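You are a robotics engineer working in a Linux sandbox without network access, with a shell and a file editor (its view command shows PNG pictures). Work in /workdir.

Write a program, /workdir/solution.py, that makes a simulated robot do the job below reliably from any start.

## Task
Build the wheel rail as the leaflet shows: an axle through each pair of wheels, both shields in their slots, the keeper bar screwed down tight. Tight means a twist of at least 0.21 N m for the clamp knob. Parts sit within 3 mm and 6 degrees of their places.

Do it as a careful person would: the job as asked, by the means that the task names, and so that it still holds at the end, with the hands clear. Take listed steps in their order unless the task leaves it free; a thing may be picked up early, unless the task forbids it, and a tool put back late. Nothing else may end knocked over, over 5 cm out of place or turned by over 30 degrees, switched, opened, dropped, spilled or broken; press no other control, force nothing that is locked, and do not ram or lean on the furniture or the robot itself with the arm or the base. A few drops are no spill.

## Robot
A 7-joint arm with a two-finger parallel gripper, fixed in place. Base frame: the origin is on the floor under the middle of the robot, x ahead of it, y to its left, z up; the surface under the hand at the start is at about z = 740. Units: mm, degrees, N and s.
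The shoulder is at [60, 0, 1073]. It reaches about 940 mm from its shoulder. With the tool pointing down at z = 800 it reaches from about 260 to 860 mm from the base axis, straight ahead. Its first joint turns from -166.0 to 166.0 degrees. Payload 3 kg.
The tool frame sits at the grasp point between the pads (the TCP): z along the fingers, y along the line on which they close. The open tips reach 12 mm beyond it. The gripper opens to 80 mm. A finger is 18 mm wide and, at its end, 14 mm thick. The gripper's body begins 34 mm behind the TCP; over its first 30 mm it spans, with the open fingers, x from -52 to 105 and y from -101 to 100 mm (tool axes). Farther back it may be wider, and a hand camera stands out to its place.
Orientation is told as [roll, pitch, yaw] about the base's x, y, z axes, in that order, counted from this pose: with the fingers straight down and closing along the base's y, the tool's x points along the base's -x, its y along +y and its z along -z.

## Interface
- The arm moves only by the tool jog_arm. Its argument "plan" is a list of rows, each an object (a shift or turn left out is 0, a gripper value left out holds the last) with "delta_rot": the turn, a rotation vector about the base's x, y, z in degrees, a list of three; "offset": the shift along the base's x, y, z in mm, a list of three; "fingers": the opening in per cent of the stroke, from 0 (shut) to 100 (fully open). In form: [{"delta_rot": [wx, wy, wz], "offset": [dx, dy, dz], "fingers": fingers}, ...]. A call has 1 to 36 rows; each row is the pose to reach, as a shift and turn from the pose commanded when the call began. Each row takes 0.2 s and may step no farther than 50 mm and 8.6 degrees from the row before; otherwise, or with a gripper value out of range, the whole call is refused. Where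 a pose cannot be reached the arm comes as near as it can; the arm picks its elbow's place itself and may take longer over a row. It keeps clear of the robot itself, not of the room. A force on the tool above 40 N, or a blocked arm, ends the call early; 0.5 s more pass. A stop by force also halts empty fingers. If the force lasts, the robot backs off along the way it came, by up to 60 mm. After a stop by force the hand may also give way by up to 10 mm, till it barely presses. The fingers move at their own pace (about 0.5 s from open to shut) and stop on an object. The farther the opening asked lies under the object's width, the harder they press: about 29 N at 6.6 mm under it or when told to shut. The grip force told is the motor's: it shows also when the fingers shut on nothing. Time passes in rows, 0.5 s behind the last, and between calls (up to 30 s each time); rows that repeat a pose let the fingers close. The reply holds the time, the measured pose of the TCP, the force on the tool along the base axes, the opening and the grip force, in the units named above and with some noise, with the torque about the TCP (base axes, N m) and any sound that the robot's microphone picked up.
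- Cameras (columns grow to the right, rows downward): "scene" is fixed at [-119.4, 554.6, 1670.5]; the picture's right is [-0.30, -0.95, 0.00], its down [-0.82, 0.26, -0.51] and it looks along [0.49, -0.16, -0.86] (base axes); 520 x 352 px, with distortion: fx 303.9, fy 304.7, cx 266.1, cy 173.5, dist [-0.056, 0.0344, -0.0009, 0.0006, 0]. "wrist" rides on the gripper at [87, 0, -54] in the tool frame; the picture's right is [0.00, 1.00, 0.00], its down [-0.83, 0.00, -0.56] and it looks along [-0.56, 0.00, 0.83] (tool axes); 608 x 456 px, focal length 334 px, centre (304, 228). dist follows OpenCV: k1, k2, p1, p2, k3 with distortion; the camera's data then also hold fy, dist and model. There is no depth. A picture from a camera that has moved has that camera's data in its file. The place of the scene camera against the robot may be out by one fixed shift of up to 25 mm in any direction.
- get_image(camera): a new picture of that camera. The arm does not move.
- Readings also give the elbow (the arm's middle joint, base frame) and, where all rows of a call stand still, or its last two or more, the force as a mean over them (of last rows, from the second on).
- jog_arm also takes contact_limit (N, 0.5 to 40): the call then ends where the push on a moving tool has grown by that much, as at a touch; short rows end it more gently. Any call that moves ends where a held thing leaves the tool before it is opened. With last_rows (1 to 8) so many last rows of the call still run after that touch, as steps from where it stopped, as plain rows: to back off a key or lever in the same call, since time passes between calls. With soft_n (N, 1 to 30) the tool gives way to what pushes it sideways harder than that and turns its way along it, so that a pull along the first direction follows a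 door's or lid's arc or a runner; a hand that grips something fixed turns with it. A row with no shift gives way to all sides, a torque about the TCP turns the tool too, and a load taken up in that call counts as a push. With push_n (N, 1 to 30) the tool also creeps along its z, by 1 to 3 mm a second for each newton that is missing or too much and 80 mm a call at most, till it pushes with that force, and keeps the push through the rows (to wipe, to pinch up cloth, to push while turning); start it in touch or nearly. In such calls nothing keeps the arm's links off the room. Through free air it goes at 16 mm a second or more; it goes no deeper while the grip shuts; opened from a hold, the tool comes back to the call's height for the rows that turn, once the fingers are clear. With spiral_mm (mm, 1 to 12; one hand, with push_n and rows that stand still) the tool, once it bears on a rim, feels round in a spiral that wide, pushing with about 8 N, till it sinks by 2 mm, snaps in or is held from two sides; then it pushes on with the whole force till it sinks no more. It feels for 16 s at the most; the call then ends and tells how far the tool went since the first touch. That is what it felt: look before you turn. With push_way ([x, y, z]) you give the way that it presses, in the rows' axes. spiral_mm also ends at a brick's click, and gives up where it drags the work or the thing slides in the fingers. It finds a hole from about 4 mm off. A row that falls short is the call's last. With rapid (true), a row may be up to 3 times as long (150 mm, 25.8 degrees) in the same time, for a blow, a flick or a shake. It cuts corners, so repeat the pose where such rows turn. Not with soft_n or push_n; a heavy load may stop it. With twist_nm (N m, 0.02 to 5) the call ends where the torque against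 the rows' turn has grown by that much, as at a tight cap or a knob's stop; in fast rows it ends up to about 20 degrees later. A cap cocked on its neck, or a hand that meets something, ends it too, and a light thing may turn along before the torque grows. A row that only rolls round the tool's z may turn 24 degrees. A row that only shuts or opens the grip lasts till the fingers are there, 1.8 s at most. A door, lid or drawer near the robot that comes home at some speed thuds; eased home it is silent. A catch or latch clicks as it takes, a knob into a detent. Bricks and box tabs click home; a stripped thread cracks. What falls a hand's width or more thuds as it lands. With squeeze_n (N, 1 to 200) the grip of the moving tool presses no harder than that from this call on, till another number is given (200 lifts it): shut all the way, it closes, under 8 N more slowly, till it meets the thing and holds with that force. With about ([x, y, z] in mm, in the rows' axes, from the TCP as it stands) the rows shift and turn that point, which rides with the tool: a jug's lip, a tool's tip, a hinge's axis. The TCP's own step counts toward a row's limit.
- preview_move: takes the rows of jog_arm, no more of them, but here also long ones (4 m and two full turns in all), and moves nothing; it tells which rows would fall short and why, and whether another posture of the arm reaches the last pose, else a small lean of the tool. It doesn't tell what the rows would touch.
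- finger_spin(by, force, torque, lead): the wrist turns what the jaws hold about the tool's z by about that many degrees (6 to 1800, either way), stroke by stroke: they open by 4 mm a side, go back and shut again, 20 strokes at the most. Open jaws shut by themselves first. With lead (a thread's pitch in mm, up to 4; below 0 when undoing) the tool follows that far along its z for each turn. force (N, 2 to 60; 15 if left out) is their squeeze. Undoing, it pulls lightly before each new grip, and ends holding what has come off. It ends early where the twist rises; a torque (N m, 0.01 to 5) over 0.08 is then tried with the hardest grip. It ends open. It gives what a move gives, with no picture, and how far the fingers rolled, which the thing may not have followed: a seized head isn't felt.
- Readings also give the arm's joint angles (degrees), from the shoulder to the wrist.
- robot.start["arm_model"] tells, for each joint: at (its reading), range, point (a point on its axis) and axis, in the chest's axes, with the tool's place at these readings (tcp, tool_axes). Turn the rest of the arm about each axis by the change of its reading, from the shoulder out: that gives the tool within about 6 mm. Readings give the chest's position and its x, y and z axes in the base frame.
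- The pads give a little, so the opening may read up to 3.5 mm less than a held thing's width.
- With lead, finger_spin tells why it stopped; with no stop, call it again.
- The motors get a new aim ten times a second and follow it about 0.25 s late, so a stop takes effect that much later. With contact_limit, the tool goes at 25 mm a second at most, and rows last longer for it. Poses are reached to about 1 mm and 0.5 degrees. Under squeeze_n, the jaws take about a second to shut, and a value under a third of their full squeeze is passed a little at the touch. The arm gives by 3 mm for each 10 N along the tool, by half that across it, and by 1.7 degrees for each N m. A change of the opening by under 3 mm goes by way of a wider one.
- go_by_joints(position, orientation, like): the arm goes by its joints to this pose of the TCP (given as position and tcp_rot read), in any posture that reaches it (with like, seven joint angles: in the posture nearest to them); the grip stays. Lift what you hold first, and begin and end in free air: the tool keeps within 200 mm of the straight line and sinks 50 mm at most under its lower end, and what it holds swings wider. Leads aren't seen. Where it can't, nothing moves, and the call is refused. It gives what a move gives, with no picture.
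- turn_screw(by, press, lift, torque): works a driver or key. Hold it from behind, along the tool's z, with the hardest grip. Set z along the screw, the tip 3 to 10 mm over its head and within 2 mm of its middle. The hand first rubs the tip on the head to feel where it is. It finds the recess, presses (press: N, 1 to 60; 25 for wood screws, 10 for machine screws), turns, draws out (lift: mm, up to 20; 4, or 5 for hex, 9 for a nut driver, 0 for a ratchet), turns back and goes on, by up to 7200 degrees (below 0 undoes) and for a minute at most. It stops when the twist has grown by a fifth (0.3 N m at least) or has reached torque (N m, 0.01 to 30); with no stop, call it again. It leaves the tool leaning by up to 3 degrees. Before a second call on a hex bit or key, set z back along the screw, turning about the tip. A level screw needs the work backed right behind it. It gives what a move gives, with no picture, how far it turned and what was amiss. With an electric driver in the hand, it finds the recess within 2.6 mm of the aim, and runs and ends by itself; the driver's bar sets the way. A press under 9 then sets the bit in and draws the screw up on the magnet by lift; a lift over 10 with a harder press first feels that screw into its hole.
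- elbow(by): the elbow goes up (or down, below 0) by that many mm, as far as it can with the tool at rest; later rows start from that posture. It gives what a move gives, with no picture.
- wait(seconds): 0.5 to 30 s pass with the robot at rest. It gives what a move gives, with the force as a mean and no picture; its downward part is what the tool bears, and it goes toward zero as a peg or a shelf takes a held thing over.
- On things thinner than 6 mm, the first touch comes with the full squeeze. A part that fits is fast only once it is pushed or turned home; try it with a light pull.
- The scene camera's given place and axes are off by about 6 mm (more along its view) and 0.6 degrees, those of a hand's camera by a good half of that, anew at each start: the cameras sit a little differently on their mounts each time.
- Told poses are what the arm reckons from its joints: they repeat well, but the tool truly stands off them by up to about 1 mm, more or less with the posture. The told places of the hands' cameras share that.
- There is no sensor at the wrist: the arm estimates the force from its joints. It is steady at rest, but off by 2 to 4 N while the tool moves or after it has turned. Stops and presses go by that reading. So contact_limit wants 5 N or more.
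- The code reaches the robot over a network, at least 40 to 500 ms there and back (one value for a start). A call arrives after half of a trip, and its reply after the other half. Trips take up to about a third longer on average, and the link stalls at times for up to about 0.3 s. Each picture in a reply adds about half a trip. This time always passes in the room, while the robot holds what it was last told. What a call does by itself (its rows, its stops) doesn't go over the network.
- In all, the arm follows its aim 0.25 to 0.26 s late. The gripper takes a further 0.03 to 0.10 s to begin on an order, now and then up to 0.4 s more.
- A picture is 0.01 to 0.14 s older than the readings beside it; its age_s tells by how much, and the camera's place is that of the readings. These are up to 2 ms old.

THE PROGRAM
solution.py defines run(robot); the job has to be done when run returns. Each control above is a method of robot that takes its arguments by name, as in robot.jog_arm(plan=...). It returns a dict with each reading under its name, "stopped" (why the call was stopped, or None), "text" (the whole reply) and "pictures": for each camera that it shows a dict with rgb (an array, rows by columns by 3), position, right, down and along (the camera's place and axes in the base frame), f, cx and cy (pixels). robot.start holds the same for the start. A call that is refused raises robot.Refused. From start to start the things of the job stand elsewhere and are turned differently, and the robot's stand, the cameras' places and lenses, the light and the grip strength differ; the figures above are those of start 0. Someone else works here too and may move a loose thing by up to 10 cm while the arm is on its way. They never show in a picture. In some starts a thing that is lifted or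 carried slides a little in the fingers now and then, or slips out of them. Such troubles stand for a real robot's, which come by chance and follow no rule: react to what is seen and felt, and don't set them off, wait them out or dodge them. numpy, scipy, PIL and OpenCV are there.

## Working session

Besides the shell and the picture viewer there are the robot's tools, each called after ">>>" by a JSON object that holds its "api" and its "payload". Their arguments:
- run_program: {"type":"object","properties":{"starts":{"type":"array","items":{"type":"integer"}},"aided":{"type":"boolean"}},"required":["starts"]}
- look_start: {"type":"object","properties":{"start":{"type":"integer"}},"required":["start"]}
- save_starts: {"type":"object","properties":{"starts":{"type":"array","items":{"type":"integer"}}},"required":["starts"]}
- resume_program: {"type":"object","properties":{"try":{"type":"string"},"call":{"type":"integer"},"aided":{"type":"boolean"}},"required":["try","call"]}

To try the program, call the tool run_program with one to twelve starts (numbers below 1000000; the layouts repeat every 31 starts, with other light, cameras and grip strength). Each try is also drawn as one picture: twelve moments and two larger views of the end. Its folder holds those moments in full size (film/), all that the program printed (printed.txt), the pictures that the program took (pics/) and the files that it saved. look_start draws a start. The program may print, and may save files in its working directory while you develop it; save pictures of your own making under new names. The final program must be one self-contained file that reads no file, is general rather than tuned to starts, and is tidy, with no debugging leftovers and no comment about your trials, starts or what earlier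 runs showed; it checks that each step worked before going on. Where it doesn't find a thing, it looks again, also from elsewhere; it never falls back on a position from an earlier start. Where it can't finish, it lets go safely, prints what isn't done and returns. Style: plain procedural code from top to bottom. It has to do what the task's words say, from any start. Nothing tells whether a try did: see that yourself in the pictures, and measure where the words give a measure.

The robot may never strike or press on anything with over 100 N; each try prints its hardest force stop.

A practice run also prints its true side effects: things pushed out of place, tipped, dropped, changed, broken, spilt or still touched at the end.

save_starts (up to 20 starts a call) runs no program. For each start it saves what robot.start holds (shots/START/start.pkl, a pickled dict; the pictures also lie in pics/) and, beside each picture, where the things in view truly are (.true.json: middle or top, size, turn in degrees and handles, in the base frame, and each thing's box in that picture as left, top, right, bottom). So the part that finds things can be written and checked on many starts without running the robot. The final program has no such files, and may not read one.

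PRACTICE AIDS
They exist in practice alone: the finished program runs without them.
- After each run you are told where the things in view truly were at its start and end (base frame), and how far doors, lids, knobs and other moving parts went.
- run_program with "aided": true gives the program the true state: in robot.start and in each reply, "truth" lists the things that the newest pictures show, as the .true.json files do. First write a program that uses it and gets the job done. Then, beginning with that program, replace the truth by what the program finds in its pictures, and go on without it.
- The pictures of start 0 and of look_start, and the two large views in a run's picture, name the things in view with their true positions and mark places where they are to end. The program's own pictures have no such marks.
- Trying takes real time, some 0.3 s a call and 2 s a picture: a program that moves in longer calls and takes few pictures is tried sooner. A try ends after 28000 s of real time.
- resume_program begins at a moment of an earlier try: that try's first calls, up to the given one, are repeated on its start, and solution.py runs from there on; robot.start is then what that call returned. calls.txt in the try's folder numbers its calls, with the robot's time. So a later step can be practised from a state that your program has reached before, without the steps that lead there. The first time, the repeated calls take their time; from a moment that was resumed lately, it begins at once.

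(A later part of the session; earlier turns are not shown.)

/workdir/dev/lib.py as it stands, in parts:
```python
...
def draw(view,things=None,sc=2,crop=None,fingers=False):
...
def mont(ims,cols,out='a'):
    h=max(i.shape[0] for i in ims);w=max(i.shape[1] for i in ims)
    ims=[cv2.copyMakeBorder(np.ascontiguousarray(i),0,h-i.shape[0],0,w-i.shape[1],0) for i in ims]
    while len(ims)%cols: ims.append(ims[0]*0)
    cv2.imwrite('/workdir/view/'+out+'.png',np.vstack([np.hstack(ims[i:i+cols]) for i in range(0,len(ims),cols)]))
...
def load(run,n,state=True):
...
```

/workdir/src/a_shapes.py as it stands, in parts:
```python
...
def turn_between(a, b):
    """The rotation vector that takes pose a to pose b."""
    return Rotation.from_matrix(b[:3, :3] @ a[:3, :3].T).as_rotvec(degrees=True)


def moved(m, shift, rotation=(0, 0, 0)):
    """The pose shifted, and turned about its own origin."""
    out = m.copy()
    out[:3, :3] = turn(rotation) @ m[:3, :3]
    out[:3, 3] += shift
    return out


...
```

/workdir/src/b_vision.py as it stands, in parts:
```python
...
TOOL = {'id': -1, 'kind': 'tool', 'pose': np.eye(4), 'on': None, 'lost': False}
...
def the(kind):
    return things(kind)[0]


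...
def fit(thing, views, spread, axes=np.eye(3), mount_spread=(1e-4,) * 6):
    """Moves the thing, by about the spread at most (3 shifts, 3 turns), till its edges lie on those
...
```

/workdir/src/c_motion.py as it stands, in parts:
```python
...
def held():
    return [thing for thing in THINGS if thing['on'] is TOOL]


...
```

```bash
cd /workdir && grep -n -B8 -A14 -m1 TROUBLE runs/019_start1/log.txt | cut -c1-330; echo; grep -n -B6 -A8 -m3 TROUBLE runs/019_start6/log.txt | cut -c1-330
```

```text
85-59 measure wheel tray 0.68 1.00 [-0.14 0.07 0.00 -0.00 0.00 -0.14]
86-59 measure wheel 0.95 1.00 [1.56 -0.55 0.00 0.00 -0.00 0.10]
87-61     . 3  [15.5 562.9 822.4] [-0.19 0.44 -0.10] [-0.03 0.14 0.16] [-0.5, -0.1, 0.6] 0.17 33.70 0.10 [56, 32, 36, 122, -33, 35, -29] 
88-63     . 6 {'contact_limit': 9} [15.7 562.9 800.7] [0.01 0.44 0.20] [-0.03 0.14 0.16] [0.3, 0.3, 0.8] 0.09 33.70 0.00 [58, 35, 34, 121, -36, 33, -28] 
89-64     . 2  [15.9 562.8 800.6] [0.21 0.21 0.04] [-0.02 -0.26 -0.29] [0.6, 0.2, 0.6] -0.14 19.70 38.00 [58, 35, 34, 121, -36, 33, -27] 
90-64 gripped wheel 19.70 [0.23 0.37 0.20] [564.2 94.5 800.5 52.5 0.00 -0.00]
91-66     . 4  [15.7 562.6 820.5] [-0.05 -0.06 -0.07] [-0.01 -0.18 -0.20] [0.4, -0.2, -0.2] -0.13 19.70 38.10 [57, 32, 36, 122, -34, 35, -29] 
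92-68     . 14  [207.3 573.3 881.8] [-161.5 41.1 -0.20] [-0.20 -0.06 4.42] [1.7, -0.6, -0.8] -0.14 0.00 29.20 [39, 28, 37, 117, -25, 42, -48] ['stopped in row 10: the held thing left the tool; the commanded pose is now the measured one']
93:68 TROUBLE the wheel has slipped out of the fingers [207.3 573.3 881.8 179.9 -0.20 -39.1] 0.00
94-68   pic 14
95-70     . 8  [10.9 563.2 882.9] [-4.79 0.74 0.90] [-0.11 -0.17 0.26] [1.2, 0.8, -0.5] -0.20 34.00 0.10 [52, 25, 43, 122, -27, 41, -33] 
96-70   pic 15
97-70 measure wheel tray 0.52 0.91 [0.06 -0.38 0.00 -0.00 0.00 0.05]
98-70 measure wheel 0.20 0.00 [-1.56 1.74 0.00 0.00 -0.00 0.44]
99-70 TROUBLE the wheel is not where it should be [10.9 563.2 882.9 180.0 -0.20 -32.7] 34.00
100-70   pic 16
101-72     . 4  [10.5 562.4 950.6] [-3.75 -0.28 0.60] [0.06 -0.09 0.68] [1.4, 0.2, -0.6] -0.13 34.00 0.00 [46, 17, 49, 122, -18, 47, -40] 
102-74 straightened [46.9, 17.5, 49.6, 122.2, -18.3, 47.6, -40.1] [92.1, 11.5, 3.1, 122.7, -1.1, 45.8, -51.9]
103-78     . 16  [361.8 333.8 1099.6] [0.13 -0.11 -0.40] [-0.16 0.27 0.26] [1.3, 0.4, 0.9] -0.32 79.60 0.10 [64, -5, -16, 117, -1, 87, 0] 
104-78   pic 17
105-82     . 14  [687.0 65.0 1099.4] [0.34 0.21 -0.60] [-0.08 -0.11 -0.07] [2.4, 2.4, 1.1] -0.07 79.60 0.00 [31, 33, -36, 70, 16, 101, -9] 
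106-82   pic 18
107-85     . 10  [583.1 351.6 1100.3] [0.21 0.19 0.30] [0.03 -0.22 0.23] [1.7, -0.3, 1.4] -0.19 79.60 0.20 [53, 31, -27, 70, 11, 100, -7] 

156-120     . 3  [214.1 671.6 822.5] [-0.60 0.13 -0.12] [-0.09 0.04 0.18] [0.8, -0.5, 0.6] -0.04 33.70 0.10 [58, 45, 22, 92, -22, 46, -66] 
157-122     . 6 {'contact_limit': 9} [214.8 671.5 800.4] [0.10 0.03 -0.22] [-0.09 0.04 0.18] [-0.3, 1.9, -0.6] -0.08 33.70 0.00 [58, 48, 21, 91, -22, 44, -66] 
158-123     . 2  [214.8 671.5 800.4] [0.07 0.02 -0.15] [-0.06 0.03 0.13] [-0.4, 1.5, -0.7] -0.10 19.70 20.80 [58, 48, 21, 91, -22, 44, -66] 
159-123 gripped wheel 19.70 [-0.08 0.07 -0.22] [689.1 77.0 800.6 79.1 0.00 -0.00]
160-124     . 4  [214.7 671.9 820.7] [-0.05 0.41 0.19] [-0.04 0.02 0.09] [0.9, 0.5, -0.7] -0.26 19.90 21.00 [57, 45, 22, 92, -22, 46, -66] 
161-126     . 14  [317.6 624.9 882.0] [-198.9 169.3 0.00] [-0.20 -0.08 15.1] [4.1, -1.6, 0.9] -0.20 0.00 16.50 [47, 37, 23, 96, -18, 49, -71] ['stopped in row 7: the held thing left the tool; the commanded pose is now the measured one']
162:126 TROUBLE the wheel has slipped out of the fingers [317.6 624.9 882.0 179.9 -0.20 -30.2] 0.00
163-126   pic 23
164-129     . 6  [210.3 673.0 881.4] [-4.40 1.53 -0.60] [-0.23 0.21 0.28] [-1.4, 0.4, -0.6] -0.06 34.00 0.00 [56, 40, 25, 92, -20, 52, -67] 
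165-129   pic 24
166-129 measure wheel tray 0.75 0.90 [-0.13 -0.27 0.00 0.00 -0.00 -0.02]
167-129 measure wheel 0.94 1.00 [0.25 0.74 -0.00 0.00 0.00 0.16]
168-130     . 3  [212.2 673.4 822.0] [-2.81 1.57 -0.62] [0.13 0.05 0.24] [-0.2, 0.6, -0.4] -0.04 34.00 0.10 [57, 46, 23, 92, -23, 46, -66] 
169-132     . 6 {'contact_limit': 9} [213.1 673.0 800.7] [-1.91 1.17 0.08] [0.08 0.18 0.24] [-0.1, -0.3, 1.2] -0.03 34.00 0.10 [57, 48, 22, 91, -24, 44, -65] 
170-133     . 2  [213.0 672.9 800.5] [-1.43 0.72 -0.14] [0.06 0.13 0.07] [-0.5, -0.4, 1.0] -0.03 19.90 20.70 [57, 48, 22, 91, -24, 44, -65] 
--
318-280     . 5  [697.0 140.3 788.5] [-0.32 0.35 -0.12] [-0.01 0.14 0.08] [-0.2, -0.1, -0.1] -0.01 21.10 0.00 [12, 41, 0, 102, 0, 36, -37] 
319-282     . 6 {'contact_limit': 9} [697.3 140.0 766.6] [-0.02 0.05 -0.02] [-0.01 0.14 0.08] [1.0, 0.2, 0.4] 0.04 21.10 0.10 [11, 44, 0, 101, 0, 34, -37] 
320-284     . 2  [697.2 139.9 766.3] [-0.11 -0.06 -0.32] [-0.01 0.10 0.05] [1.1, 0.2, 0.9] 0.07 7.10 20.50 [11, 44, 0, 101, 0, 34, -37] 
321-284 gripped axle 7.10 [0.03 -0.05 -0.02] [652.5 12.4 766.6 38.1 0.00 -0.00]
322-285     . 4  [697.2 140.0 786.2] [-0.08 0.05 -0.32] [-0.01 0.07 0.04] [0.0, -0.1, -0.9] 0.05 7.10 21.30 [11, 41, 0, 102, 0, 36, -37] 
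323-287     . 15  [672.7 185.0 883.3] [227.1 -200.7 1.30] [0.30 -0.39 5.52] [-0.7, 3.4, 0.6] 0.04 0.00 16.00 [14, 28, 2, 107, -1, 43, -32] ['stopped in row 7: the held thing left the tool; the commanded pose is now the measured one']
324:287 TROUBLE the axle has slipped out of the fingers [672.7 185.0 883.3 -179.9 0.50 -129.7] 0.00
325-287   pic 41
326-289     . 5  [698.3 133.4 881.2] [0.98 -6.55 -0.80] [-0.09 0.20 -0.32] [0.5, 1.4, 0.8] 0.02 79.80 0.00 [10, 31, 1, 103, 0, 45, -37] 
327:289 TROUBLE a move fell short (out of reach) [698.3 133.4 881.2 179.9 -0.20 -129.8] 79.80
328-289   pic 42
329-290     . 4  [698.1 140.2 882.6] [0.78 0.25 0.60] [-0.09 0.20 -0.32] [0.1, 1.4, -0.1] -0.01 79.80 0.10 [11, 31, 1, 103, -1, 45, -37] 
330-290   pic 43
331-290 measure axle board 0.83 0.96 [-0.19 0.02 0.00 0.00 0.00 0.02]
332-290 measure axle 0.22 0.60 [-0.18 -0.21 0.00 0.00 0.00 0.12]
333-290 TROUBLE the axle is not where it should be [698.1 140.2 882.6 179.9 -0.20 -129.8] 79.80
334-290   pic 44
335-294     . 15  [351.5 343.3 1099.9] [0.13 0.37 -0.10] [-0.05 -0.21 -0.18] [0.6, 1.4, 0.3] 0.02 79.80 0.00 [32, -5, 16, 118, 1, 87, -1] 
```

```bash
cd /workdir && sed -n '/DONE 14/,$p' runs/019_start28/log.txt | grep -v locate | cut -c1-260 | head -90
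```

```text
433 ==== DONE 14 shield
436     . 6  [320.7 368.4 905.0] [0.14 0.26 0.51] [0.20 0.06 -0.00] [0.5, 0.2, -1.3] 0.15 79.90 0.10 [52, 12, 0, 126, 3, 66, 5] 
436   pic 50
436 measure keeper 0.78 1.00 [-0.12 0.33 -0.38 -0.00 -0.00 0.25]
440     . 15  [284.1 329.0 882.4] [0.51 -0.33 0.40] [-0.07 0.07 0.23] [1.8, 1.3, -1.1] 0.08 30.20 0.20 [50, -3, 5, 156, 0, 27, -81] 
440   pic 51
440 measure keeper 0.83 1.00 [0.84 -0.02 0.07 -0.51 0.34 -0.05]
442     . 4  [284.8 329.1 802.7] [0.02 0.23 -0.28] [0.19 0.03 -0.32] [1.3, 0.0, -0.4] 0.22 30.20 0.10 [52, 11, 2, 155, 0, 13, -80] 
444     . 6 {'contact_limit': 9} [284.8 328.6 781.3] [0.25 -0.22 0.32] [0.05 0.03 -0.22] [0.3, -0.2, 0.7] 0.01 30.20 0.10 [52, 16, 2, 154, -1, 9, -79] 
445     . 2  [284.7 328.6 781.5] [0.07 -0.15 0.42] [0.11 -0.05 0.15] [-0.2, -0.1, -0.2] -0.13 15.80 26.90 [52, 16, 2, 154, -1, 9, -80] 
445 gripped keeper 15.80 [-0.33 0.01 0.32] [398.2 55.7 781.0 80.6 0.42 0.45]
447     . 4  [284.4 328.6 801.1] [-0.25 -0.11 -0.10] [0.00 0.04 0.20] [1.3, 0.9, -5.8] -0.05 15.80 26.60 [51, 12, 3, 155, 0, 13, -80] 
449     . 8  [353.8 442.0 881.6] [0.23 0.05 -0.40] [0.15 -0.00 -0.09] [-1.5, 0.0, -4.4] -0.25 15.80 27.00 [50, 14, 5, 131, -2, 34, -69] 
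449   pic 52
449 held keeper 0.88 [-0.00 -0.08 -1.06] [-0.00 1.33 -0.00] [0.88 0.79 0.75 0.56]
449 measure frame 0.46 0.83 [-0.03 -0.34 0.00 0.00 -0.00 0.12]
449 TROUBLE the frame is not where it should be [353.8 442.0 881.6 -179.9 0.10 -52.7] 15.80
449   pic 53
454     . 14  [374.7 321.7 1100.0] [0.15 -0.10 0.00] [-0.07 -0.07 -0.02] [1.2, -1.3, -0.6] -0.34 79.90 0.00 [45, -5, 0, 118, 0, 87, 0] 
454   pic 54
457     . 14  [688.6 40.0 1099.7] [-0.12 -0.14 -0.30] [0.17 0.21 0.08] [-1.6, -1.5, -0.2] -0.31 79.90 0.00 [19, 30, -22, 70, 9, 101, -5] 
457   pic 55
460     . 10  [596.0 331.5 1100.1] [-0.28 0.89 0.10] [-0.05 0.09 -0.05] [-0.2, -1.7, 0.1] -0.24 79.90 0.20 [40, 29, -12, 70, 5, 100, -3] 
460   pic 56
464     . 10  [378.1 544.3 1100.2] [-0.20 0.62 0.20] [-0.13 0.18 -0.09] [0.1, -0.3, -1.7] -0.33 79.90 0.10 [59, 29, 0, 70, 0, 100, 0] 
464   pic 57
467     . 10  [85.8 629.5 1099.9] [0.00 0.03 -0.10] [-0.00 -0.09 -0.22] [-1.4, 1.5, -1.2] 0.00 79.90 0.00 [79, 29, 11, 70, -4, 100, 3] 
467   pic 58
474     . 13  [353.8 440.8 882.1] [-0.08 -0.36 0.10] [0.11 -0.04 -0.01] [0.1, 1.8, -1.3] -0.09 79.90 0.20 [52, 14, 4, 131, 0, 33, -71] 
474   pic 59
474 held keeper 0.23 [-0.00 0.49 -2.94] [0.01 1.86 0.09] [0.23 0.22 0.21 0.17]
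474 TROUBLE the keeper sits askew in the fingers [353.8 440.8 882.1 -179.9 1.40 -52.7] 79.90
474   pic 60
481     . 27  [283.9 329.6 800.3] [0.11 -0.05 0.07] [-0.07 0.05 0.17] [-0.8, -2.4, -1.1] -0.49 79.90 0.10 [62, 12, -5, 155, 1, 13, 99] 
484     . 8 {'contact_limit': 7} [283.7 329.5 773.6] [-0.09 -0.15 1.37] [0.08 -0.09 0.17] [-0.7, -0.3, 1.7] 0.24 79.90 0.10 [61, 17, -4, 153, 2, 9, 98] ["stopped in row 8: the force on the tool changed by as much as was asked; the commanded pose now lies on th
486     . 3  [283.8 329.5 773.6] [0.10 0.00 0.00] [0.00 0.00 0.00] [0.6, -0.2, 1.1] 0.28 25.60 0.10 [61, 17, -4, 153, 2, 9, 98] 
490     . 18  [321.4 368.2 904.3] [0.40 0.20 -0.19] [-0.13 0.00 0.05] [-0.3, 0.0, -0.1] 0.33 79.90 0.00 [57, 12, -4, 126, 4, 67, 4] 
490   pic 61
490 measure keeper 0.35 0.00 [-4.53 5.70 5.70 -0.00 -0.00 -0.15]
490 TROUBLE the keeper is not where it should be [321.4 368.2 904.3 -179.9 -26.1 -133.6] 79.90
490   pic 62
493     . 8  [374.7 321.6 1100.3] [0.15 -0.20 0.30] [0.01 -0.27 -0.08] [1.3, 2.8, -0.8] 0.58 79.90 0.10 [52, -5, -6, 118, 0, 87, 0] 
493   pic 63
497     . 14  [688.6 40.1 1099.6] [-0.12 -0.04 -0.40] [-0.00 0.00 -0.05] [0.4, 1.9, -0.1] 0.05 79.90 0.00 [22, 31, -27, 70, 11, 101, -7] 
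497   pic 64
500     . 10  [595.9 330.9 1100.2] [-0.38 0.29 0.20] [0.21 0.01 -0.02] [0.9, 2.0, -1.4] 0.30 79.90 0.20 [43, 29, -17, 70, 7, 100, -4] 
500   pic 65
503     . 10  [378.2 543.9 1100.0] [-0.10 0.22 0.00] [-0.27 -0.06 0.22] [-0.9, 1.5, -0.1] 0.52 79.90 0.10 [64, 29, -6, 70, 2, 100, -1] 
503   pic 66
506     . 10  [85.6 628.9 1099.5] [-0.20 -0.57 -0.50] [-0.10 -0.09 -0.12] [2.8, 2.3, -0.4] 0.21 79.90 0.10 [84, 29, 4, 71, -2, 100, 1] 
506   pic 67
515     . 13  [404.2 465.7 904.1] [0.37 -0.47 -0.39] [0.04 -0.09 0.05] [1.0, 1.8, -0.3] 0.33 79.90 0.00 [59, 30, -11, 99, 18, 75, 19] 
515   pic 68
515 measure keeper 0.30 0.36 [-2.99 0.77 -1.40 -0.00 -0.00 -0.21]
515 TROUBLE the keeper is not where it should be [404.2 465.7 904.1 -180.0 -25.9 -159.4] 79.90
515   pic 69
518     . 9  [374.5 321.6 1100.4] [-0.05 -0.20 0.40] [0.14 -0.00 -0.09] [0.8, 1.2, 0.6] 0.13 79.90 0.00 [57, -5, -11, 118, 0, 87, 0] 
518   pic 70
522     . 14  [688.4 40.3 1100.3] [-0.32 0.16 0.30] [0.10 -0.09 -0.09] [0.2, 1.8, -0.7] 0.28 79.90 0.10 [25, 32, -32, 70, 13, 101, -8] 
522   pic 71
525     . 10  [596.2 331.2 1100.0] [-0.08 0.59 0.00] [-0.13 0.04 -0.22] [0.9, 1.9, -0.4] 0.41 79.90 0.10 [48, 31, -23, 70, 10, 100, -5] 
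525   pic 72
528     . 10  [378.1 544.0 1100.0] [-0.20 0.32 0.00] [-0.13 -0.03 -0.02] [0.4, 2.4, -0.5] 0.40 79.90 0.00 [68, 29, -12, 70, 5, 100, -3] 
528   pic 73
531     . 10  [86.1 629.4 1099.7] [0.30 -0.07 -0.30] [-0.10 0.10 0.01] [0.8, 2.4, -1.1] 0.42 79.90 0.00 [88, 29, -1, 70, 0, 100, 0] 
531   pic 74
540     . 13  [405.2 464.9 904.7] [0.73 -0.67 0.21] [-0.22 -0.19 0.15] [-0.1, 1.3, -0.7] 0.17 79.90 0.10 [63, 30, -16, 99, 20, 75, 17] 
540   pic 75
540 measure keeper 0.26 0.50 [-4.07 1.61 -1.22 0.00 -0.00 0.06]
540 TROUBLE the keeper is not where it should be [405.2 464.9 904.7 -179.7 -25.9 -159.3] 79.90
540   pic 76
544     . 9  [374.8 321.9 1100.3] [0.25 0.10 0.30] [0.13 0.13 -0.22] [0.5, 2.2, -0.3] 0.26 79.90 0.00 [63, -5, -17, 118, -1, 87, 1] 
544   pic 77
547     . 14  [689.0 40.0 1099.7] [0.28 -0.14 -0.30] [-0.00 0.00 0.05] [0.5, 0.6, 0.3] 0.21 79.90 0.00 [29, 34, -38, 70, 17, 102, -10] 
547   pic 78
550     . 10  [596.1 330.6 1100.5] [-0.18 -0.01 0.50] [0.08 0.05 0.01] [-0.3, 2.2, -0.8] 0.27 79.90 0.10 [50, 31, -27, 70, 11, 101, -7] 
550   pic 79
554     . 10  [378.1 543.7 1099.8] [-0.20 0.02 -0.20] [-0.23 -0.19 0.15] [0.8, 2.3, 0.7] 0.30 79.90 0.10 [71, 29, -16, 70, 6, 100, -4] 
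554   pic 80
557     . 10  [85.8 630.0 1100.2] [0.00 0.53 0.20] [-0.10 0.00 -0.05] [0.5, 2.8, -0.3] 0.35 79.90 0.00 [90, 29, -4, 70, 1, 100, -1] 
557   pic 81
565     . 13  [393.0 480.2 904.1] [0.48 -0.17 -0.39] [0.12 -0.06 0.02] [-0.6, 2.0, 0.7] 0.38 79.90 0.00 [68, 32, -20, 98, 22, 76, 16] 
565   pic 82
565 measure keeper 0.23 0.48 [-7.22 7.46 3.16 0.00 0.00 -1.18]
565 TROUBLE the keeper is not where it should be [393.0 480.2 904.1 179.9 -25.9 -157.9] 79.90
565   pic 83
568     . 9  [374.9 321.8 1099.5] [0.35 -0.00 -0.50] [0.07 0.07 0.21] [-0.4, 2.2, 0.0] 0.47 79.90 0.10 [70, -6, -24, 118, -2, 87, 1] 
568   pic 84
572     . 14  [688.5 40.4 1099.8] [-0.22 0.26 -0.20] [-0.10 0.09 -0.02] [1.4, 1.6, 0.2] 0.29 79.90 0.20 [32, 35, -43, 70, 19, 102, -11] 
572   pic 85
```

```bash
cd /workdir && for r in runs/01[3-9]_*; do grep -H -B2 'left the tool' $r/log.txt 2>/dev/null | grep -E 'gripped|left' | cut -c1-120; done; grep -h -i 'sound\|thud' runs/01[3-9]_*/log.txt | cut -c1-400 | head; cat > /tmp/t.py <<'E'
exec(open('dev/lib.py').read())
ims=[]
for r,n in (('019_start1',15),('019_start1',21),('019_start6',43),('019_start6',46),('019_start28',52),('019_start28',68)):
    v=load(r,n);ims.append(draw(v,[the('frame')] if n==52 else [],1.05))
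mont(ims,3)
E
python /tmp/t.py
```

```text
runs/013_start9/log.txt:45     . 6  [532.2 239.0 821.8] [0.55 0.54 -128.2] [0.08 -0.09 0.05] [0.9, 3.3, 2.0] -0.10 0.00 
runs/019_start1/log.txt-64 gripped wheel 19.70 [0.23 0.37 0.20] [564.2 94.5 800.5 52.5 0.00 -0.00]
runs/019_start1/log.txt:68     . 14  [207.3 573.3 881.8] [-161.5 41.1 -0.20] [-0.20 -0.06 4.42] [1.7, -0.6, -0.8] -0.14 
runs/019_start6/log.txt-123 gripped wheel 19.70 [-0.08 0.07 -0.22] [689.1 77.0 800.6 79.1 0.00 -0.00]
runs/019_start6/log.txt:126     . 14  [317.6 624.9 882.0] [-198.9 169.3 0.00] [-0.20 -0.08 15.1] [4.1, -1.6, 0.9] -0.20 
runs/019_start6/log.txt-284 gripped axle 7.10 [0.03 -0.05 -0.02] [652.5 12.4 766.6 38.1 0.00 -0.00]
runs/019_start6/log.txt:287     . 15  [672.7 185.0 883.3] [227.1 -200.7 1.30] [0.30 -0.39 5.52] [-0.7, 3.4, 0.6] 0.04 0.
```

View /workdir/view/a.png

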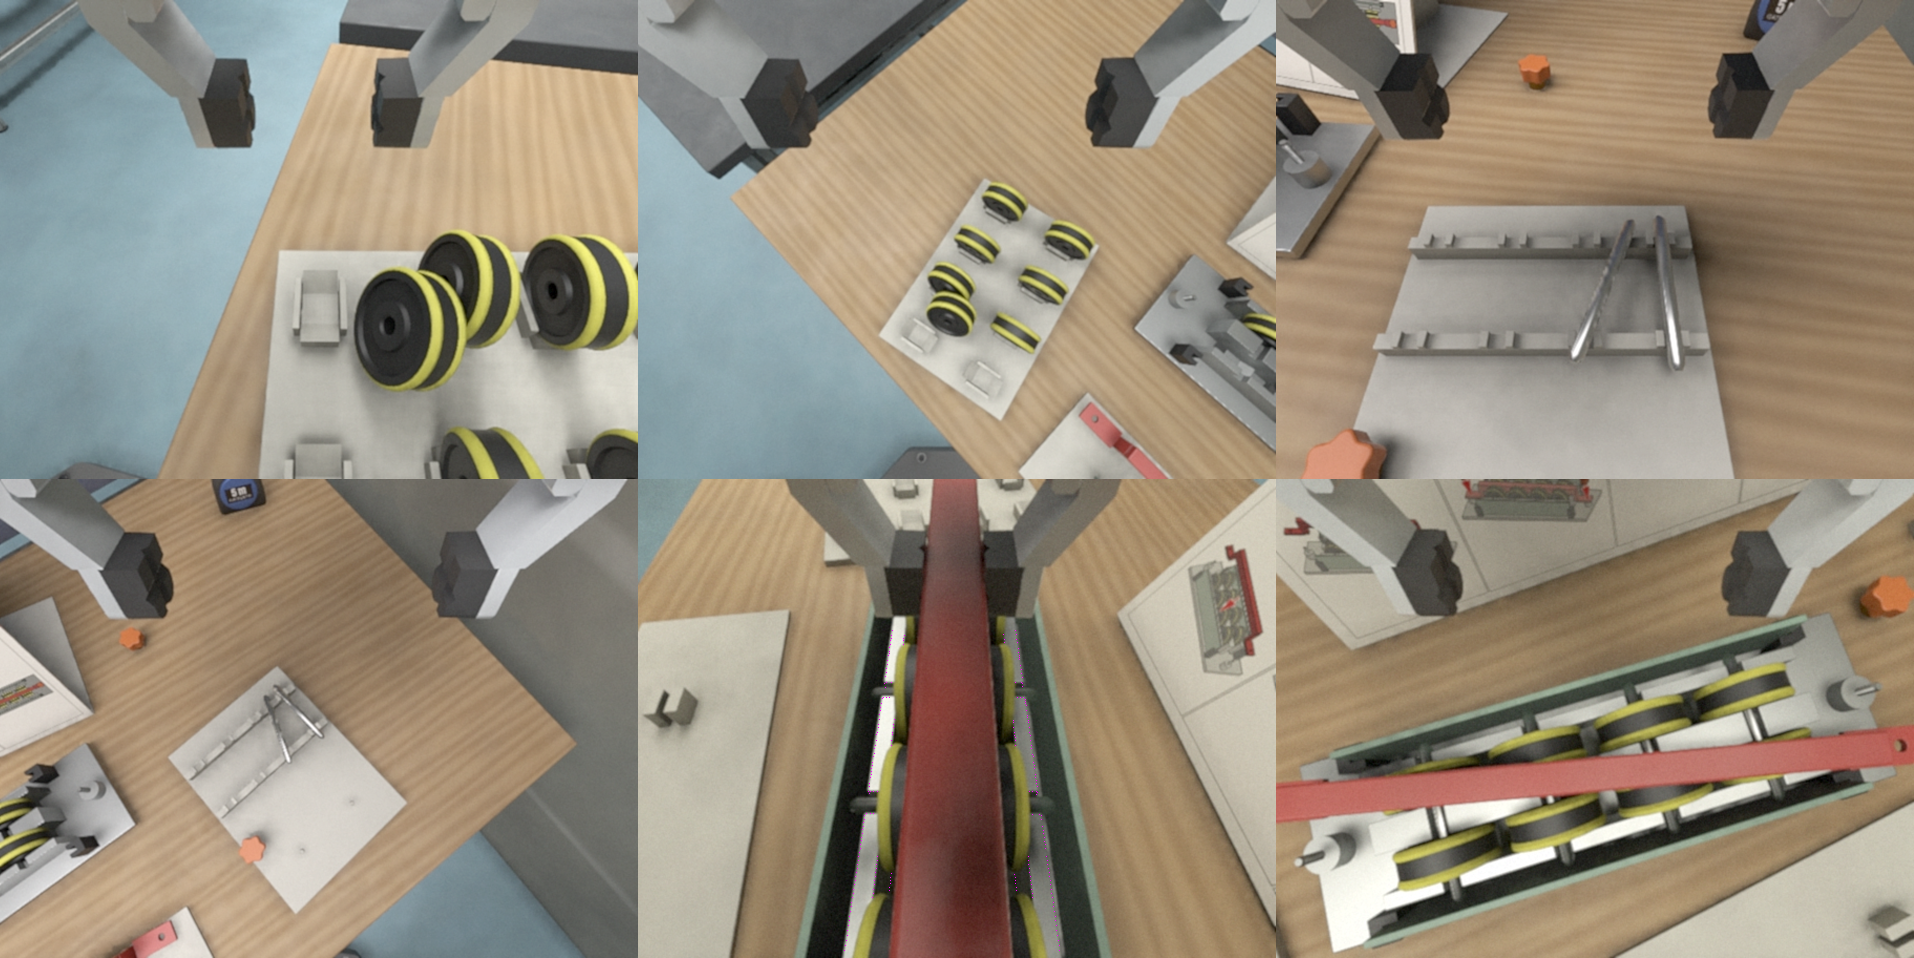

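```bash
cd /workdir && grep -H TROUBLE runs/01[3-6]_*/log.txt | grep -i 'slip\|lost' | cut -c1-170; grep -h 'held ' runs/019_*/log.txt | grep -v '    \.' | awk '{print}' | sort -k3,3 -k4,4n | cut -c1-120 | awk '{c[$3]++; if (c[$3]<6) print}'; echo; grep -h 'measure frame' runs/019_*/log.txt | awk '{print $4}' | sort -n | uniq -c | head -20; sed -n '/DONE 11/,/DONE 12/p' runs/019_start13/log.txt | grep -v '    \.' | cut -c1-200;  grep -B14 TROUBLE runs/019_start13/log.txt | grep -v '    \.' | cut -c1-200
```

```text
runs/013_start9/log.txt:43 TROUBLE the wheel has slipped in the fingers clock: 43.4
runs/014_start9/log.txt:355 TROUBLE the shield has slipped in the fingers [480.6 -32.2 809.7 179.8 0.10 -93.5] 0.00 None
runs/016_start7/log.txt:182 TROUBLE the wheel has slipped in the fingers [75.2 766.5 819.0 179.9 -0.10 -44.9] 0.00 None
353 held axle 0.47 [3.42 0.37 9.61] [0.00 -0.69 0.07] [0.27 0.32 0.24 0.47]
409 held axle 0.50 [0.78 -0.41 8.75] [-0.00 -0.77 -0.04] [0.46 0.44 0.33 0.50]
427 held axle 0.51 [0.54 -0.17 -0.16] [0.00 0.46 -0.07] [0.51 0.44 0.35 0.23]
345 held axle 0.52 [-0.96 0.11 -0.25] [0.00 -0.33 0.02] [0.52 0.46 0.43 0.35]
372 held axle 0.54 [1.02 -0.19 2.91] [0.00 -0.17 -0.04] [0.48 0.54 0.35 0.24]
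474 held keeper 0.23 [-0.00 0.49 -2.94] [0.01 1.86 0.09] [0.23 0.22 0.21 0.17]
543 held keeper 0.79 [-0.00 -0.05 0.40] [-0.00 0.14 -0.06] [0.79 0.74 0.72 0.36]
511 held keeper 0.82 [-0.00 -0.05 -1.05] [-0.00 1.08 0.08] [0.82 0.80 0.77 0.75]
449 held keeper 0.88 [-0.00 -0.08 -1.06] [-0.00 1.33 -0.00] [0.88 0.79 0.75 0.56]
408 held keeper 0.96 [-0.00 -0.00 -1.37] [-0.00 0.57 -0.07] [0.96 0.91 0.93 0.89]
618 held knob 0.42 [-2.30 0.11 -0.53] [0.02 0.02 -0.01] [0.42 0.37 0.27 0.28]
463 held knob 0.45 [-0.65 0.01 -0.41] [0.01 0.03 -0.03] [0.45 0.35 0.29 0.29]
556 held knob 0.47 [-1.36 0.03 -0.69] [0.00 0.03 -0.00] [0.47 0.39 0.19 0.16]
610 held knob 0.47 [-0.87 -0.04 -0.26] [0.01 0.05 -0.01] [0.47 0.35 0.27 0.25]
470 held knob 0.49 [-0.36 0.04 -0.05] [0.00 -0.02 -0.00] [0.49 0.47 0.24 0.23]
108 held wheel 0.71 [0.33 -0.12 -0.17] [0.08 -0.00 -0.03] [0.71 0.66 0.66 0.47]
92 held wheel 0.73 [0.18 -0.12 -0.60] [0.06 0.00 -0.05] [0.73 0.67 0.66 0.34]
110 held wheel 0.74 [-0.50 -0.16 -0.50] [0.06 -0.00 -0.06] [0.74 0.69 0.68 0.39]
125 held wheel 0.75 [0.20 0.01 -1.73] [-0.07 0.00 -0.02] [0.75 0.70 0.65 0.48]
221 held wheel 0.75 [0.59 -0.27 -0.31] [0.04 -0.00 -0.12] [0.75 0.69 0.67 0.44]

      1 0.46
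      1 0.53
      2 0.57
      1 0.58
      3 0.59
      5 0.60
      3 0.62
      3 0.64
      5 0.65
      9 0.66
      7 0.67
     10 0.68
      6 0.69
      9 0.70
      3 0.71
      6 0.72
      9 0.73
      5 0.74
      9 0.75
      7 0.76
339 ==== DONE 11 axle
343   pic 40
343 measure axle board 0.74 1.00 [0.41 0.11 0.00 0.00 0.00 -0.06]
343 measure axle 0.46 0.60 [3.26 -0.51 0.01 -0.00 -0.00 0.95]
348 gripped axle 6.60 [0.60 0.07 0.31] [847.0 12.0 765.5 44.1 5.10 -19.9]
353   pic 41
353 held axle 0.47 [3.42 0.37 9.61] [0.00 -0.69 0.07] [0.27 0.32 0.24 0.47]
353 measure axle board 0.79 1.00 [0.67 0.21 0.00 0.00 -0.00 0.11]
356 entry [-1.80 0.06 -7.73 0.04 0.21 -0.14]
357 lowered 0.00 1.82
362   pic 42
362 measure axle board 0.81 1.00 [-0.14 0.39 0.00 0.00 -0.00 0.02]
362 measure axle 0.51 1.00 [0.67 -1.24 -0.00 -0.00 -0.00 0.90]
367 gripped axle 6.60 [-0.17 -0.56 0.09] [764.8 19.2 765.5 35.4 0.00 -0.00]
372   pic 43
372 held axle 0.54 [1.02 -0.19 2.91] [0.00 -0.17 -0.04] [0.48 0.54 0.35 0.24]
372 measure frame 0.60 1.00 [0.05 0.04 0.00 -0.00 0.00 -0.08]
378 axle in 0 0 21.27
381 axle in 0 -1 19.02
384 axle in 1.20 0 17.23
387 axle in -1.20 0 16.36
390 axle in 0 1 16.14
393 axle in 2.40 -0.50 15.85
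396 axle in -2.40 -0.50 14.83
399 axle in 0 -2 13.47
402 axle in 0 2 13.09
405 TROUBLE the axle does not go into the first wheel [592.2 294.2 786.6 179.9 -0.10 -138.6] 6.70
405   pic 44
409   pic 45
409 held axle 0.50 [0.78 -0.41 8.75] [-0.00 -0.77 -0.04] [0.46 0.44 0.33 0.50]
409 measure axle board 0.82 1.00 [0.57 -0.29 0.00 0.00 0.00 -0.03]
411 entry [0.19 0.42 -8.26 0.10 -0.04 -0.21]
413 lowered 0.00 -0.64
417   pic 46
417 measure axle board 0.82 1.00 [0.29 0.10 0.00 -0.00 -0.00 0.01]
417 measure axle 0.53 1.00 [-0.99 -0.82 -0.00 -0.00 -0.00 0.80]
423 gripped axle 6.90 [0.08 -0.09 0.09] [763.5 19.1 765.5 35.3 -0.00 -0.00]
427   pic 47
427 held axle 0.51 [0.54 -0.17 -0.16] [0.00 0.46 -0.07] [0.51 0.44 0.35 0.23]
427 measure frame 0.60 1.00 [0.38 5.01 0.00 0.00 0.00 1.38]
434 axle in 0 0 0.17
441 axle in 0 0 -0.17
447 axle home 0.41
448 ==== DONE 12 axle
393 axle in 2.40 -0.50 15.85
396 axle in -2.40 -0.50 14.83
399 axle in 0 -2 13.47
402 axle in 0 2 13.09
405 TROUBLE the axle does not go into the first wheel [592.2 294.2 786.6 179.9 -0.10 -138.6] 6.70
```

```bash
cd /workdir && grep -h 'held axle' runs/019_*/log.txt | cut -c1-120;  cat > /tmp/t.py <<'E'
exec(open('dev/lib.py').read())
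ims=[]
for r,n in (('019_start13',41),('019_start13',43),('019_start13',45),('019_start13',47)):
    v=load(r,n);ims.append(draw(v,held(),2.3,(200,0,400,456)))
mont(ims,4)
E
python /tmp/t.py
```

```text
265 held axle 0.56 [-1.09 -0.02 -0.36] [0.00 -0.58 -0.01] [0.56 0.29 0.36 0.26]
306 held axle 0.55 [-1.04 -0.03 -0.21] [-0.00 -0.72 0.01] [0.55 0.39 0.36 0.25]
345 held axle 0.52 [-0.96 0.11 -0.25] [0.00 -0.33 0.02] [0.52 0.46 0.43 0.35]
385 held axle 0.73 [-0.39 0.12 -0.21] [-0.00 -0.36 0.01] [0.73 0.41 0.51 0.35]
245 held axle 0.55 [-1.38 -0.09 -0.30] [0.00 0.39 0.01] [0.55 0.44 0.25 0.20]
281 held axle 0.66 [-0.45 -0.12 -0.26] [-0.00 0.46 -0.04] [0.66 0.56 0.23 0.21]
318 held axle 0.60 [0.11 -0.20 -0.22] [-0.00 0.36 -0.06] [0.60 0.45 0.29 0.21]
353 held axle 0.47 [3.42 0.37 9.61] [0.00 -0.69 0.07] [0.27 0.32 0.24 0.47]
372 held axle 0.54 [1.02 -0.19 2.91] [0.00 -0.17 -0.04] [0.48 0.54 0.35 0.24]
409 held axle 0.50 [0.78 -0.41 8.75] [-0.00 -0.77 -0.04] [0.46 0.44 0.33 0.50]
427 held axle 0.51 [0.54 -0.17 -0.16] [0.00 0.46 -0.07] [0.51 0.44 0.35 0.23]
206 held axle 0.83 [-0.78 0.10 -0.39] [0.00 -0.09 -0.03] [0.83 0.65 0.34 0.33]
237 held axle 0.82 [-1.00 0.09 -0.39] [0.00 -0.18 -0.01] [0.82 0.62 0.30 0.32]
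267 held axle 0.83 [-1.08 0.08 -0.33] [-0.00 0.11 -0.04] [0.83 0.48 0.35 0.37]
298 held axle 0.80 [-0.03 0.04 -0.31] [-0.00 -0.42 -0.06] [0.80 0.68 0.44 0.35]
234 held axle 0.63 [-1.45 -0.06 -0.39] [-0.00 -0.25 0.05] [0.63 0.46 0.37 0.31]
269 held axle 0.71 [-0.64 -0.07 -0.32] [0.00 -0.42 -0.05] [0.71 0.44 0.28 0.29]
305 held axle 0.64 [-1.52 -0.09 -0.19] [-0.00 -0.56 -0.03] [0.64 0.52 0.30 0.23]
340 held axle 0.73 [-2.62 0.01 -0.20] [-0.00 0.39 -0.03] [0.73 0.47 0.32 0.29]
210 held axle 0.64 [-1.32 -0.04 -0.34] [-0.00 0.20 -0.01] [0.64 0.46 0.40 0.37]
241 held axle 0.78 [-0.70 -0.06 -0.21] [-0.00 -0.21 -0.02] [0.78 0.46 0.37 0.49]
272 held axle 0.71 [-0.00 0.04 -0.29] [0.00 -0.48 0.01] [0.71 0.48 0.65 0.44]
302 held axle 0.84 [0.22 -0.00 -0.19] [0.00 -0.37 -0.05] [0.84 0.42 0.52 0.42]
224 held axle 0.67 [-0.59 0.03 -0.35] [-0.00 -0.27 0.03] [0.67 0.51 0.39 0.34]
256 held axle 0.78 [-0.65 0.02 -0.37] [-0.00 -0.42 0.02] [0.78 0.40 0.48 0.32]
219 held axle 0.79 [-1.40 -0.03 0.04] [-0.00 0.01 -0.01] [0.79 0.72 0.51 0.43]
253 held axle 0.82 [-1.80 -0.03 -0.22] [0.00 0.61 -0.02] [0.82 0.74 0.56 0.18]
287 held axle 0.77 [-0.74 -0.06 -0.17] [-0.00 0.19 -0.02] [0.77 0.49 0.35 0.24]
321 held axle 0.80 [-0.76 -0.06 -0.11] [-0.00 0.02 -0.04] [0.80 0.66 0.40 0.12]
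```

View /workdir/view/a.png

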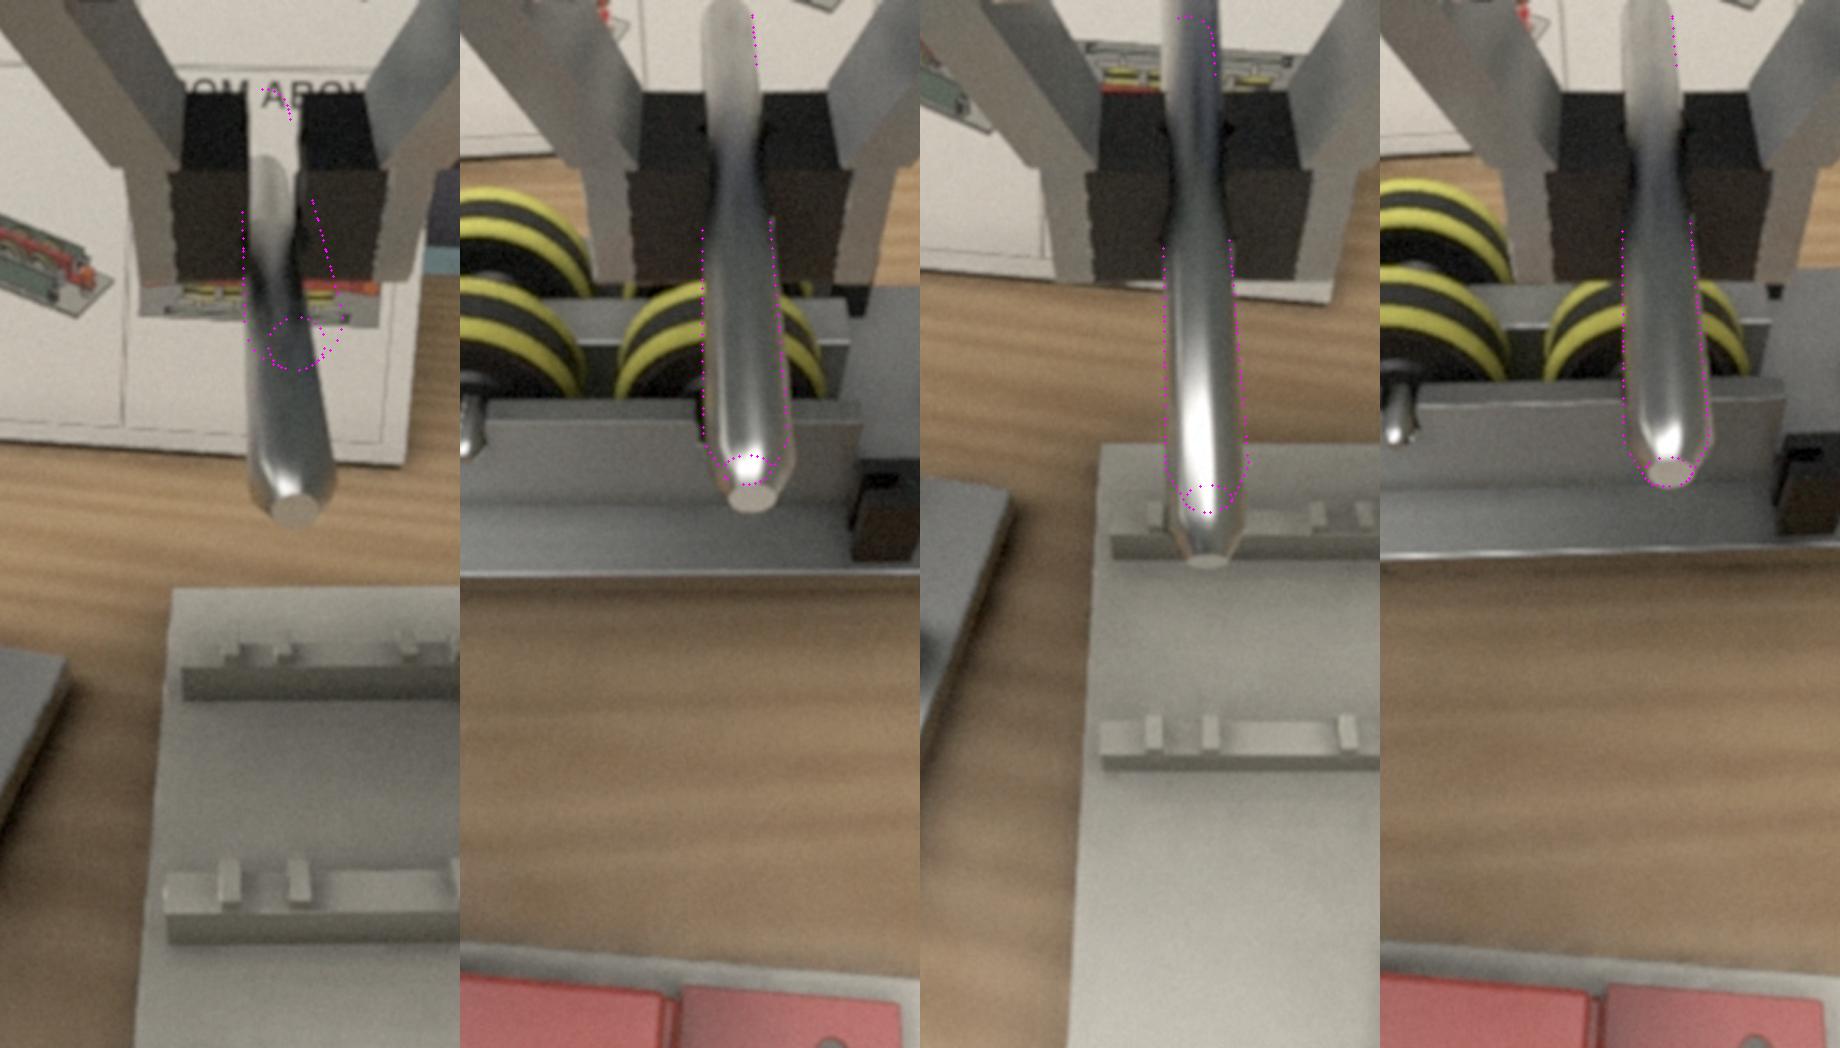

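```bash
cd /workdir && sed -n '/^348 gripped/,/^405 TROUBLE/p' runs/019_start13/log.txt | cut -c1-175 | head -42; cat > /tmp/t.py <<'E'
exec(open('dev/lib.py').read())
ims=[]
for r,n in (('019_start13',41),('019_start13',43),('019_start13',45),('019_start13',47)):
    v=load(r,n);p=held()[0];g=p['pose'];R=[]
    for s,a in product((0,3,6,9,12),(-6,-3,0,3,6)):
        p['pose']=moved(g,(0,0,s),(0,a,0));sh=fit(p,[v],(3,.5,1.5,.001,2,.3),TOOL['pose'][:3,:3]);sh=fit(p,[v],(2,.5,2,.001,3,.3),TOOL['pose'][:3,:3]);R.append((sh,p['pose']))
    R.sort(key=lambda r:-r[0])
    for sh,q in R[:5]: print(n,round(sh,2),(q-g)[:3,3],turn_between(g,q))
    p['pose']=R[0][1]
    ims.append(draw(v,held(),3.5,(250,0,390,280)))
mont(ims,4)
E
python /tmp/t.py
```

```text
348 gripped axle 6.60 [0.60 0.07 0.31] [847.0 12.0 765.5 44.1 5.10 -19.9]
350     . 4  [888.4 176.4 785.5] [-0.27 0.09 -0.35] [-0.01 0.06 0.13] [-1.1, 2.3, -0.6] -0.08 6.10 44.60 [15, 73, -7, 49, 18, 39, -54] 
353     . 10  [780.5 252.1 882.0] [0.23 -0.45 0.00] [-0.08 0.06 -0.27] [-0.6, 0.5, -0.5] 0.01 6.10 44.70 [23, 44, -6, 85, 23, 38, -51] 
353   pic 41
353 held axle 0.47 [3.42 0.37 9.61] [0.00 -0.69 0.07] [0.27 0.32 0.24 0.47]
353 measure axle board 0.79 1.00 [0.67 0.21 0.00 0.00 -0.00 0.11]
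356     . 5  [781.0 251.9 784.1] [-0.39 -0.43 -0.08] [-0.22 0.06 0.12] [0.7, 0.1, 0.3] 0.12 6.10 45.30 [21, 55, -3, 80, 24, 31, -53] 
356 entry [-1.80 0.06 -7.73 0.04 0.21 -0.14]
357     . 3 {'contact_limit': 7} [781.2 252.3 778.0] [-0.19 -0.03 2.82] [-0.30 0.12 0.13] [-2.6, -0.1, 1.8] -0.04 6.60 45.40 [22, 56, -5, 80, 26, 32, -54] ["stopped in row 3: 
357 lowered 0.00 1.82
359     . 3  [781.3 252.5 778.0] [0.10 0.20 0.00] [0.00 0.00 0.00] [-0.9, 0.0, 0.9] 0.01 16.50 0.10 [22, 56, -5, 80, 26, 32, -54] 
362     . 9  [781.1 251.7 882.0] [0.53 -0.13 0.00] [0.22 -0.04 -0.08] [-1.4, -0.1, -0.7] 0.05 79.50 0.10 [28, 52, -13, 67, 12, 61, -40] 
362   pic 42
362 measure axle board 0.81 1.00 [-0.14 0.39 0.00 0.00 -0.00 0.02]
362 measure axle 0.51 1.00 [0.67 -1.24 -0.00 -0.00 -0.00 0.90]
364     . 5  [781.9 252.3 787.1] [-0.16 0.28 -0.41] [0.05 -0.28 -0.01] [-2.7, -0.1, -2.4] 0.06 21.60 0.10 [26, 61, -11, 64, 12, 54, -40] 
366     . 6 {'contact_limit': 9} [781.5 252.2 765.6] [-0.56 0.18 0.09] [0.05 -0.28 -0.01] [2.1, -0.4, 0.5] 0.00 21.60 0.00 [26, 64, -11, 63, 12, 53, -40] 
367     . 2  [781.2 252.5 765.6] [-0.69 0.43 0.06] [0.03 -0.20 -0.10] [-0.3, 0.5, 0.7] -0.04 6.60 45.00 [26, 64, -11, 63, 12, 53, -40] 
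367 gripped axle 6.60 [-0.17 -0.56 0.09] [764.8 19.2 765.5 35.4 0.00 -0.00]
369     . 4  [782.0 252.2 785.4] [0.32 0.00 -0.16] [0.02 -0.14 0.03] [2.2, -1.7, 0.0] 0.01 6.60 45.10 [27, 62, -13, 64, 14, 54, -41] 
372     . 11  [591.6 293.2 881.7] [-0.02 -0.46 -0.30] [0.15 0.01 -0.08] [1.2, -1.8, 0.5] 0.02 6.60 44.90 [45, 25, -17, 114, 11, 41, -20] 
372   pic 43
372 held axle 0.54 [1.02 -0.19 2.91] [0.00 -0.17 -0.04] [0.48 0.54 0.35 0.24]
372 measure frame 0.60 1.00 [0.05 0.04 0.00 -0.00 0.00 -0.08]
374     . 4  [592.2 294.5 799.4] [0.06 0.03 -0.22] [0.21 0.09 0.15] [2.1, -0.6, -0.6] 0.02 6.60 44.60 [43, 35, -13, 113, 15, 33, -22] 
376     . 4 {'contact_limit': 7} [592.0 294.4 786.8] [-0.14 -0.07 0.18] [0.13 0.03 0.15] [-1.4, 0.6, 2.4] -0.03 6.60 45.00 [42, 36, -13, 112, 15, 32, -22] 
378     . 8 {'contact_limit': 12} [598.3 299.4 786.2] [-15.7 -14.3 -0.43] [0.17 0.08 0.10] [-0.9, 0.1, -2.0] 0.05 6.70 45.30 [42, 37, -13, 110, 15, 33, -22] ["stopped in row 5
378 axle in 0 0 21.27
379     . 3  [594.9 296.7 787.6] [0.59 0.33 0.97] [-0.33 0.05 -0.50] [-1.7, 0.4, -1.5] 0.04 6.70 45.40 [42, 37, -13, 111, 14, 32, -21] 
381     . 7 {'contact_limit': 12} [599.8 301.1 786.8] [-14.2 -12.6 1.17] [-0.33 0.05 -0.50] [0.8, -0.3, 1.2] 0.01 6.70 45.20 [42, 38, -13, 110, 14, 33, -21] ["stopped in row 4
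381 axle in 0 -1 19.02
382     . 3  [595.7 297.7 786.6] [-0.30 -0.15 -0.03] [0.30 -0.07 0.40] [1.8, 0.6, -0.7] 0.08 6.70 44.90 [42, 37, -12, 111, 15, 32, -22] 
384     . 7 {'contact_limit': 12} [601.3 302.1 786.6] [-13.5 -10.7 -0.03] [0.30 -0.06 0.50] [-1.7, -2.3, 0.0] -0.08 6.70 44.40 [42, 38, -12, 110, 14, 33, -22] ["stopped in row
384 axle in 1.20 0 17.23
385     . 3  [597.2 298.6 786.9] [-0.14 -0.43 0.27] [-0.27 -0.03 -0.10] [-0.9, -1.3, -0.1] -0.02 6.70 45.10 [42, 37, -13, 111, 14, 33, -21] 
387     . 6 {'contact_limit': 12} [601.5 303.2 787.0] [-11.8 -11.4 0.37] [-0.27 -0.03 -0.10] [-1.0, -0.8, 1.9] -0.05 6.70 44.80 [42, 38, -13, 109, 14, 33, -21] ["stopped in ro
387 axle in -1.20 0 16.36
388     . 3  [597.7 299.9 786.4] [-0.30 0.29 -0.23] [0.23 0.01 -0.10] [2.4, 0.7, 1.0] -0.01 6.70 45.10 [42, 37, -12, 111, 14, 32, -21] 
390     . 6 {'contact_limit': 12} [601.7 303.3 786.5] [-12.3 -10.4 -1.13] [0.23 0.01 -0.10] [-2.7, -2.4, 1.2] -0.07 6.70 45.10 [41, 38, -12, 109, 14, 33, -21] ["stopped in row
390 axle in 0 1 16.14
392     . 3  [598.2 299.5 786.8] [0.04 -0.25 0.17] [-0.27 -0.03 -0.10] [-1.8, -0.5, -0.3] -0.11 6.70 44.90 [42, 37, -13, 110, 14, 33, -21] 
393     . 6 {'contact_limit': 12} [602.7 302.6 786.5] [-12.9 -9.30 0.37] [-0.27 -0.03 -0.10] [-0.9, -1.3, -0.3] -0.13 6.70 45.20 [42, 38, -12, 109, 14, 33, -21] ["stopped in r
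41 0.84 [ 5.26 -0.27 11.18] [-0.   -3.59 -0.14]
41 0.81 [ 5.41 -0.22 11.1 ] [ 0.  -3.3 -0.1]
41 0.8 [ 3.86 -0.41 12.55] [-0.01 -4.26 -0.18]
41 0.64 [ 0.76 -0.2  12.79] [ 0.   -2.2  -0.05]
41 0.63 [ 1.3  -0.27 12.86] [-0.   -2.62 -0.11]
43 0.66 [ 1.5  -0.1  -1.16] [-0.    2.2   0.02]
43 0.65 [ 0.81 -0.09 -0.93] [-0.    1.37 -0.07]
43 0.62 [ 1.28 -0.12 -0.34] [-0.    4.15  0.08]
43 0.53 [-0.93 -0.13  5.62] [ 0.    6.45 -0.  ]
43 0.51 [ 2.86 -0.3  -1.03] [-0.01 -1.92 -0.11]
45 0.69 [ 0.56 -0.6   4.97] [-0.   -7.53 -0.04]
45 0.67 [ 1.81 -0.46  3.1 ] [-0.   -6.99  0.02]
45 0.63 [ 0.16 -0.59  7.98] [ 0.   -3.65 -0.08]
45 0.62 [ 1.34 -0.49  5.33] [-0.   -4.66 -0.05]
45 0.6 [-0.45 -0.63 10.18] [-0.01 -1.81 -0.08]
47 0.68 [ 2.03 -0.13 -0.98] [-0.    2.04  0.03]
47 0.63 [-2.83 -0.55  7.89] [ 0.    4.82 -0.1 ]
47 0.61 [-3.13 -0.64 10.17] [ 0.    6.86 -0.12]
47 0.6 [ 0.04 -0.35 -1.13] [-0.01 -1.55 -0.09]
47 0.6 [ 1.22 -0.17 -0.78] [ 0.    0.85 -0.1 ]
```

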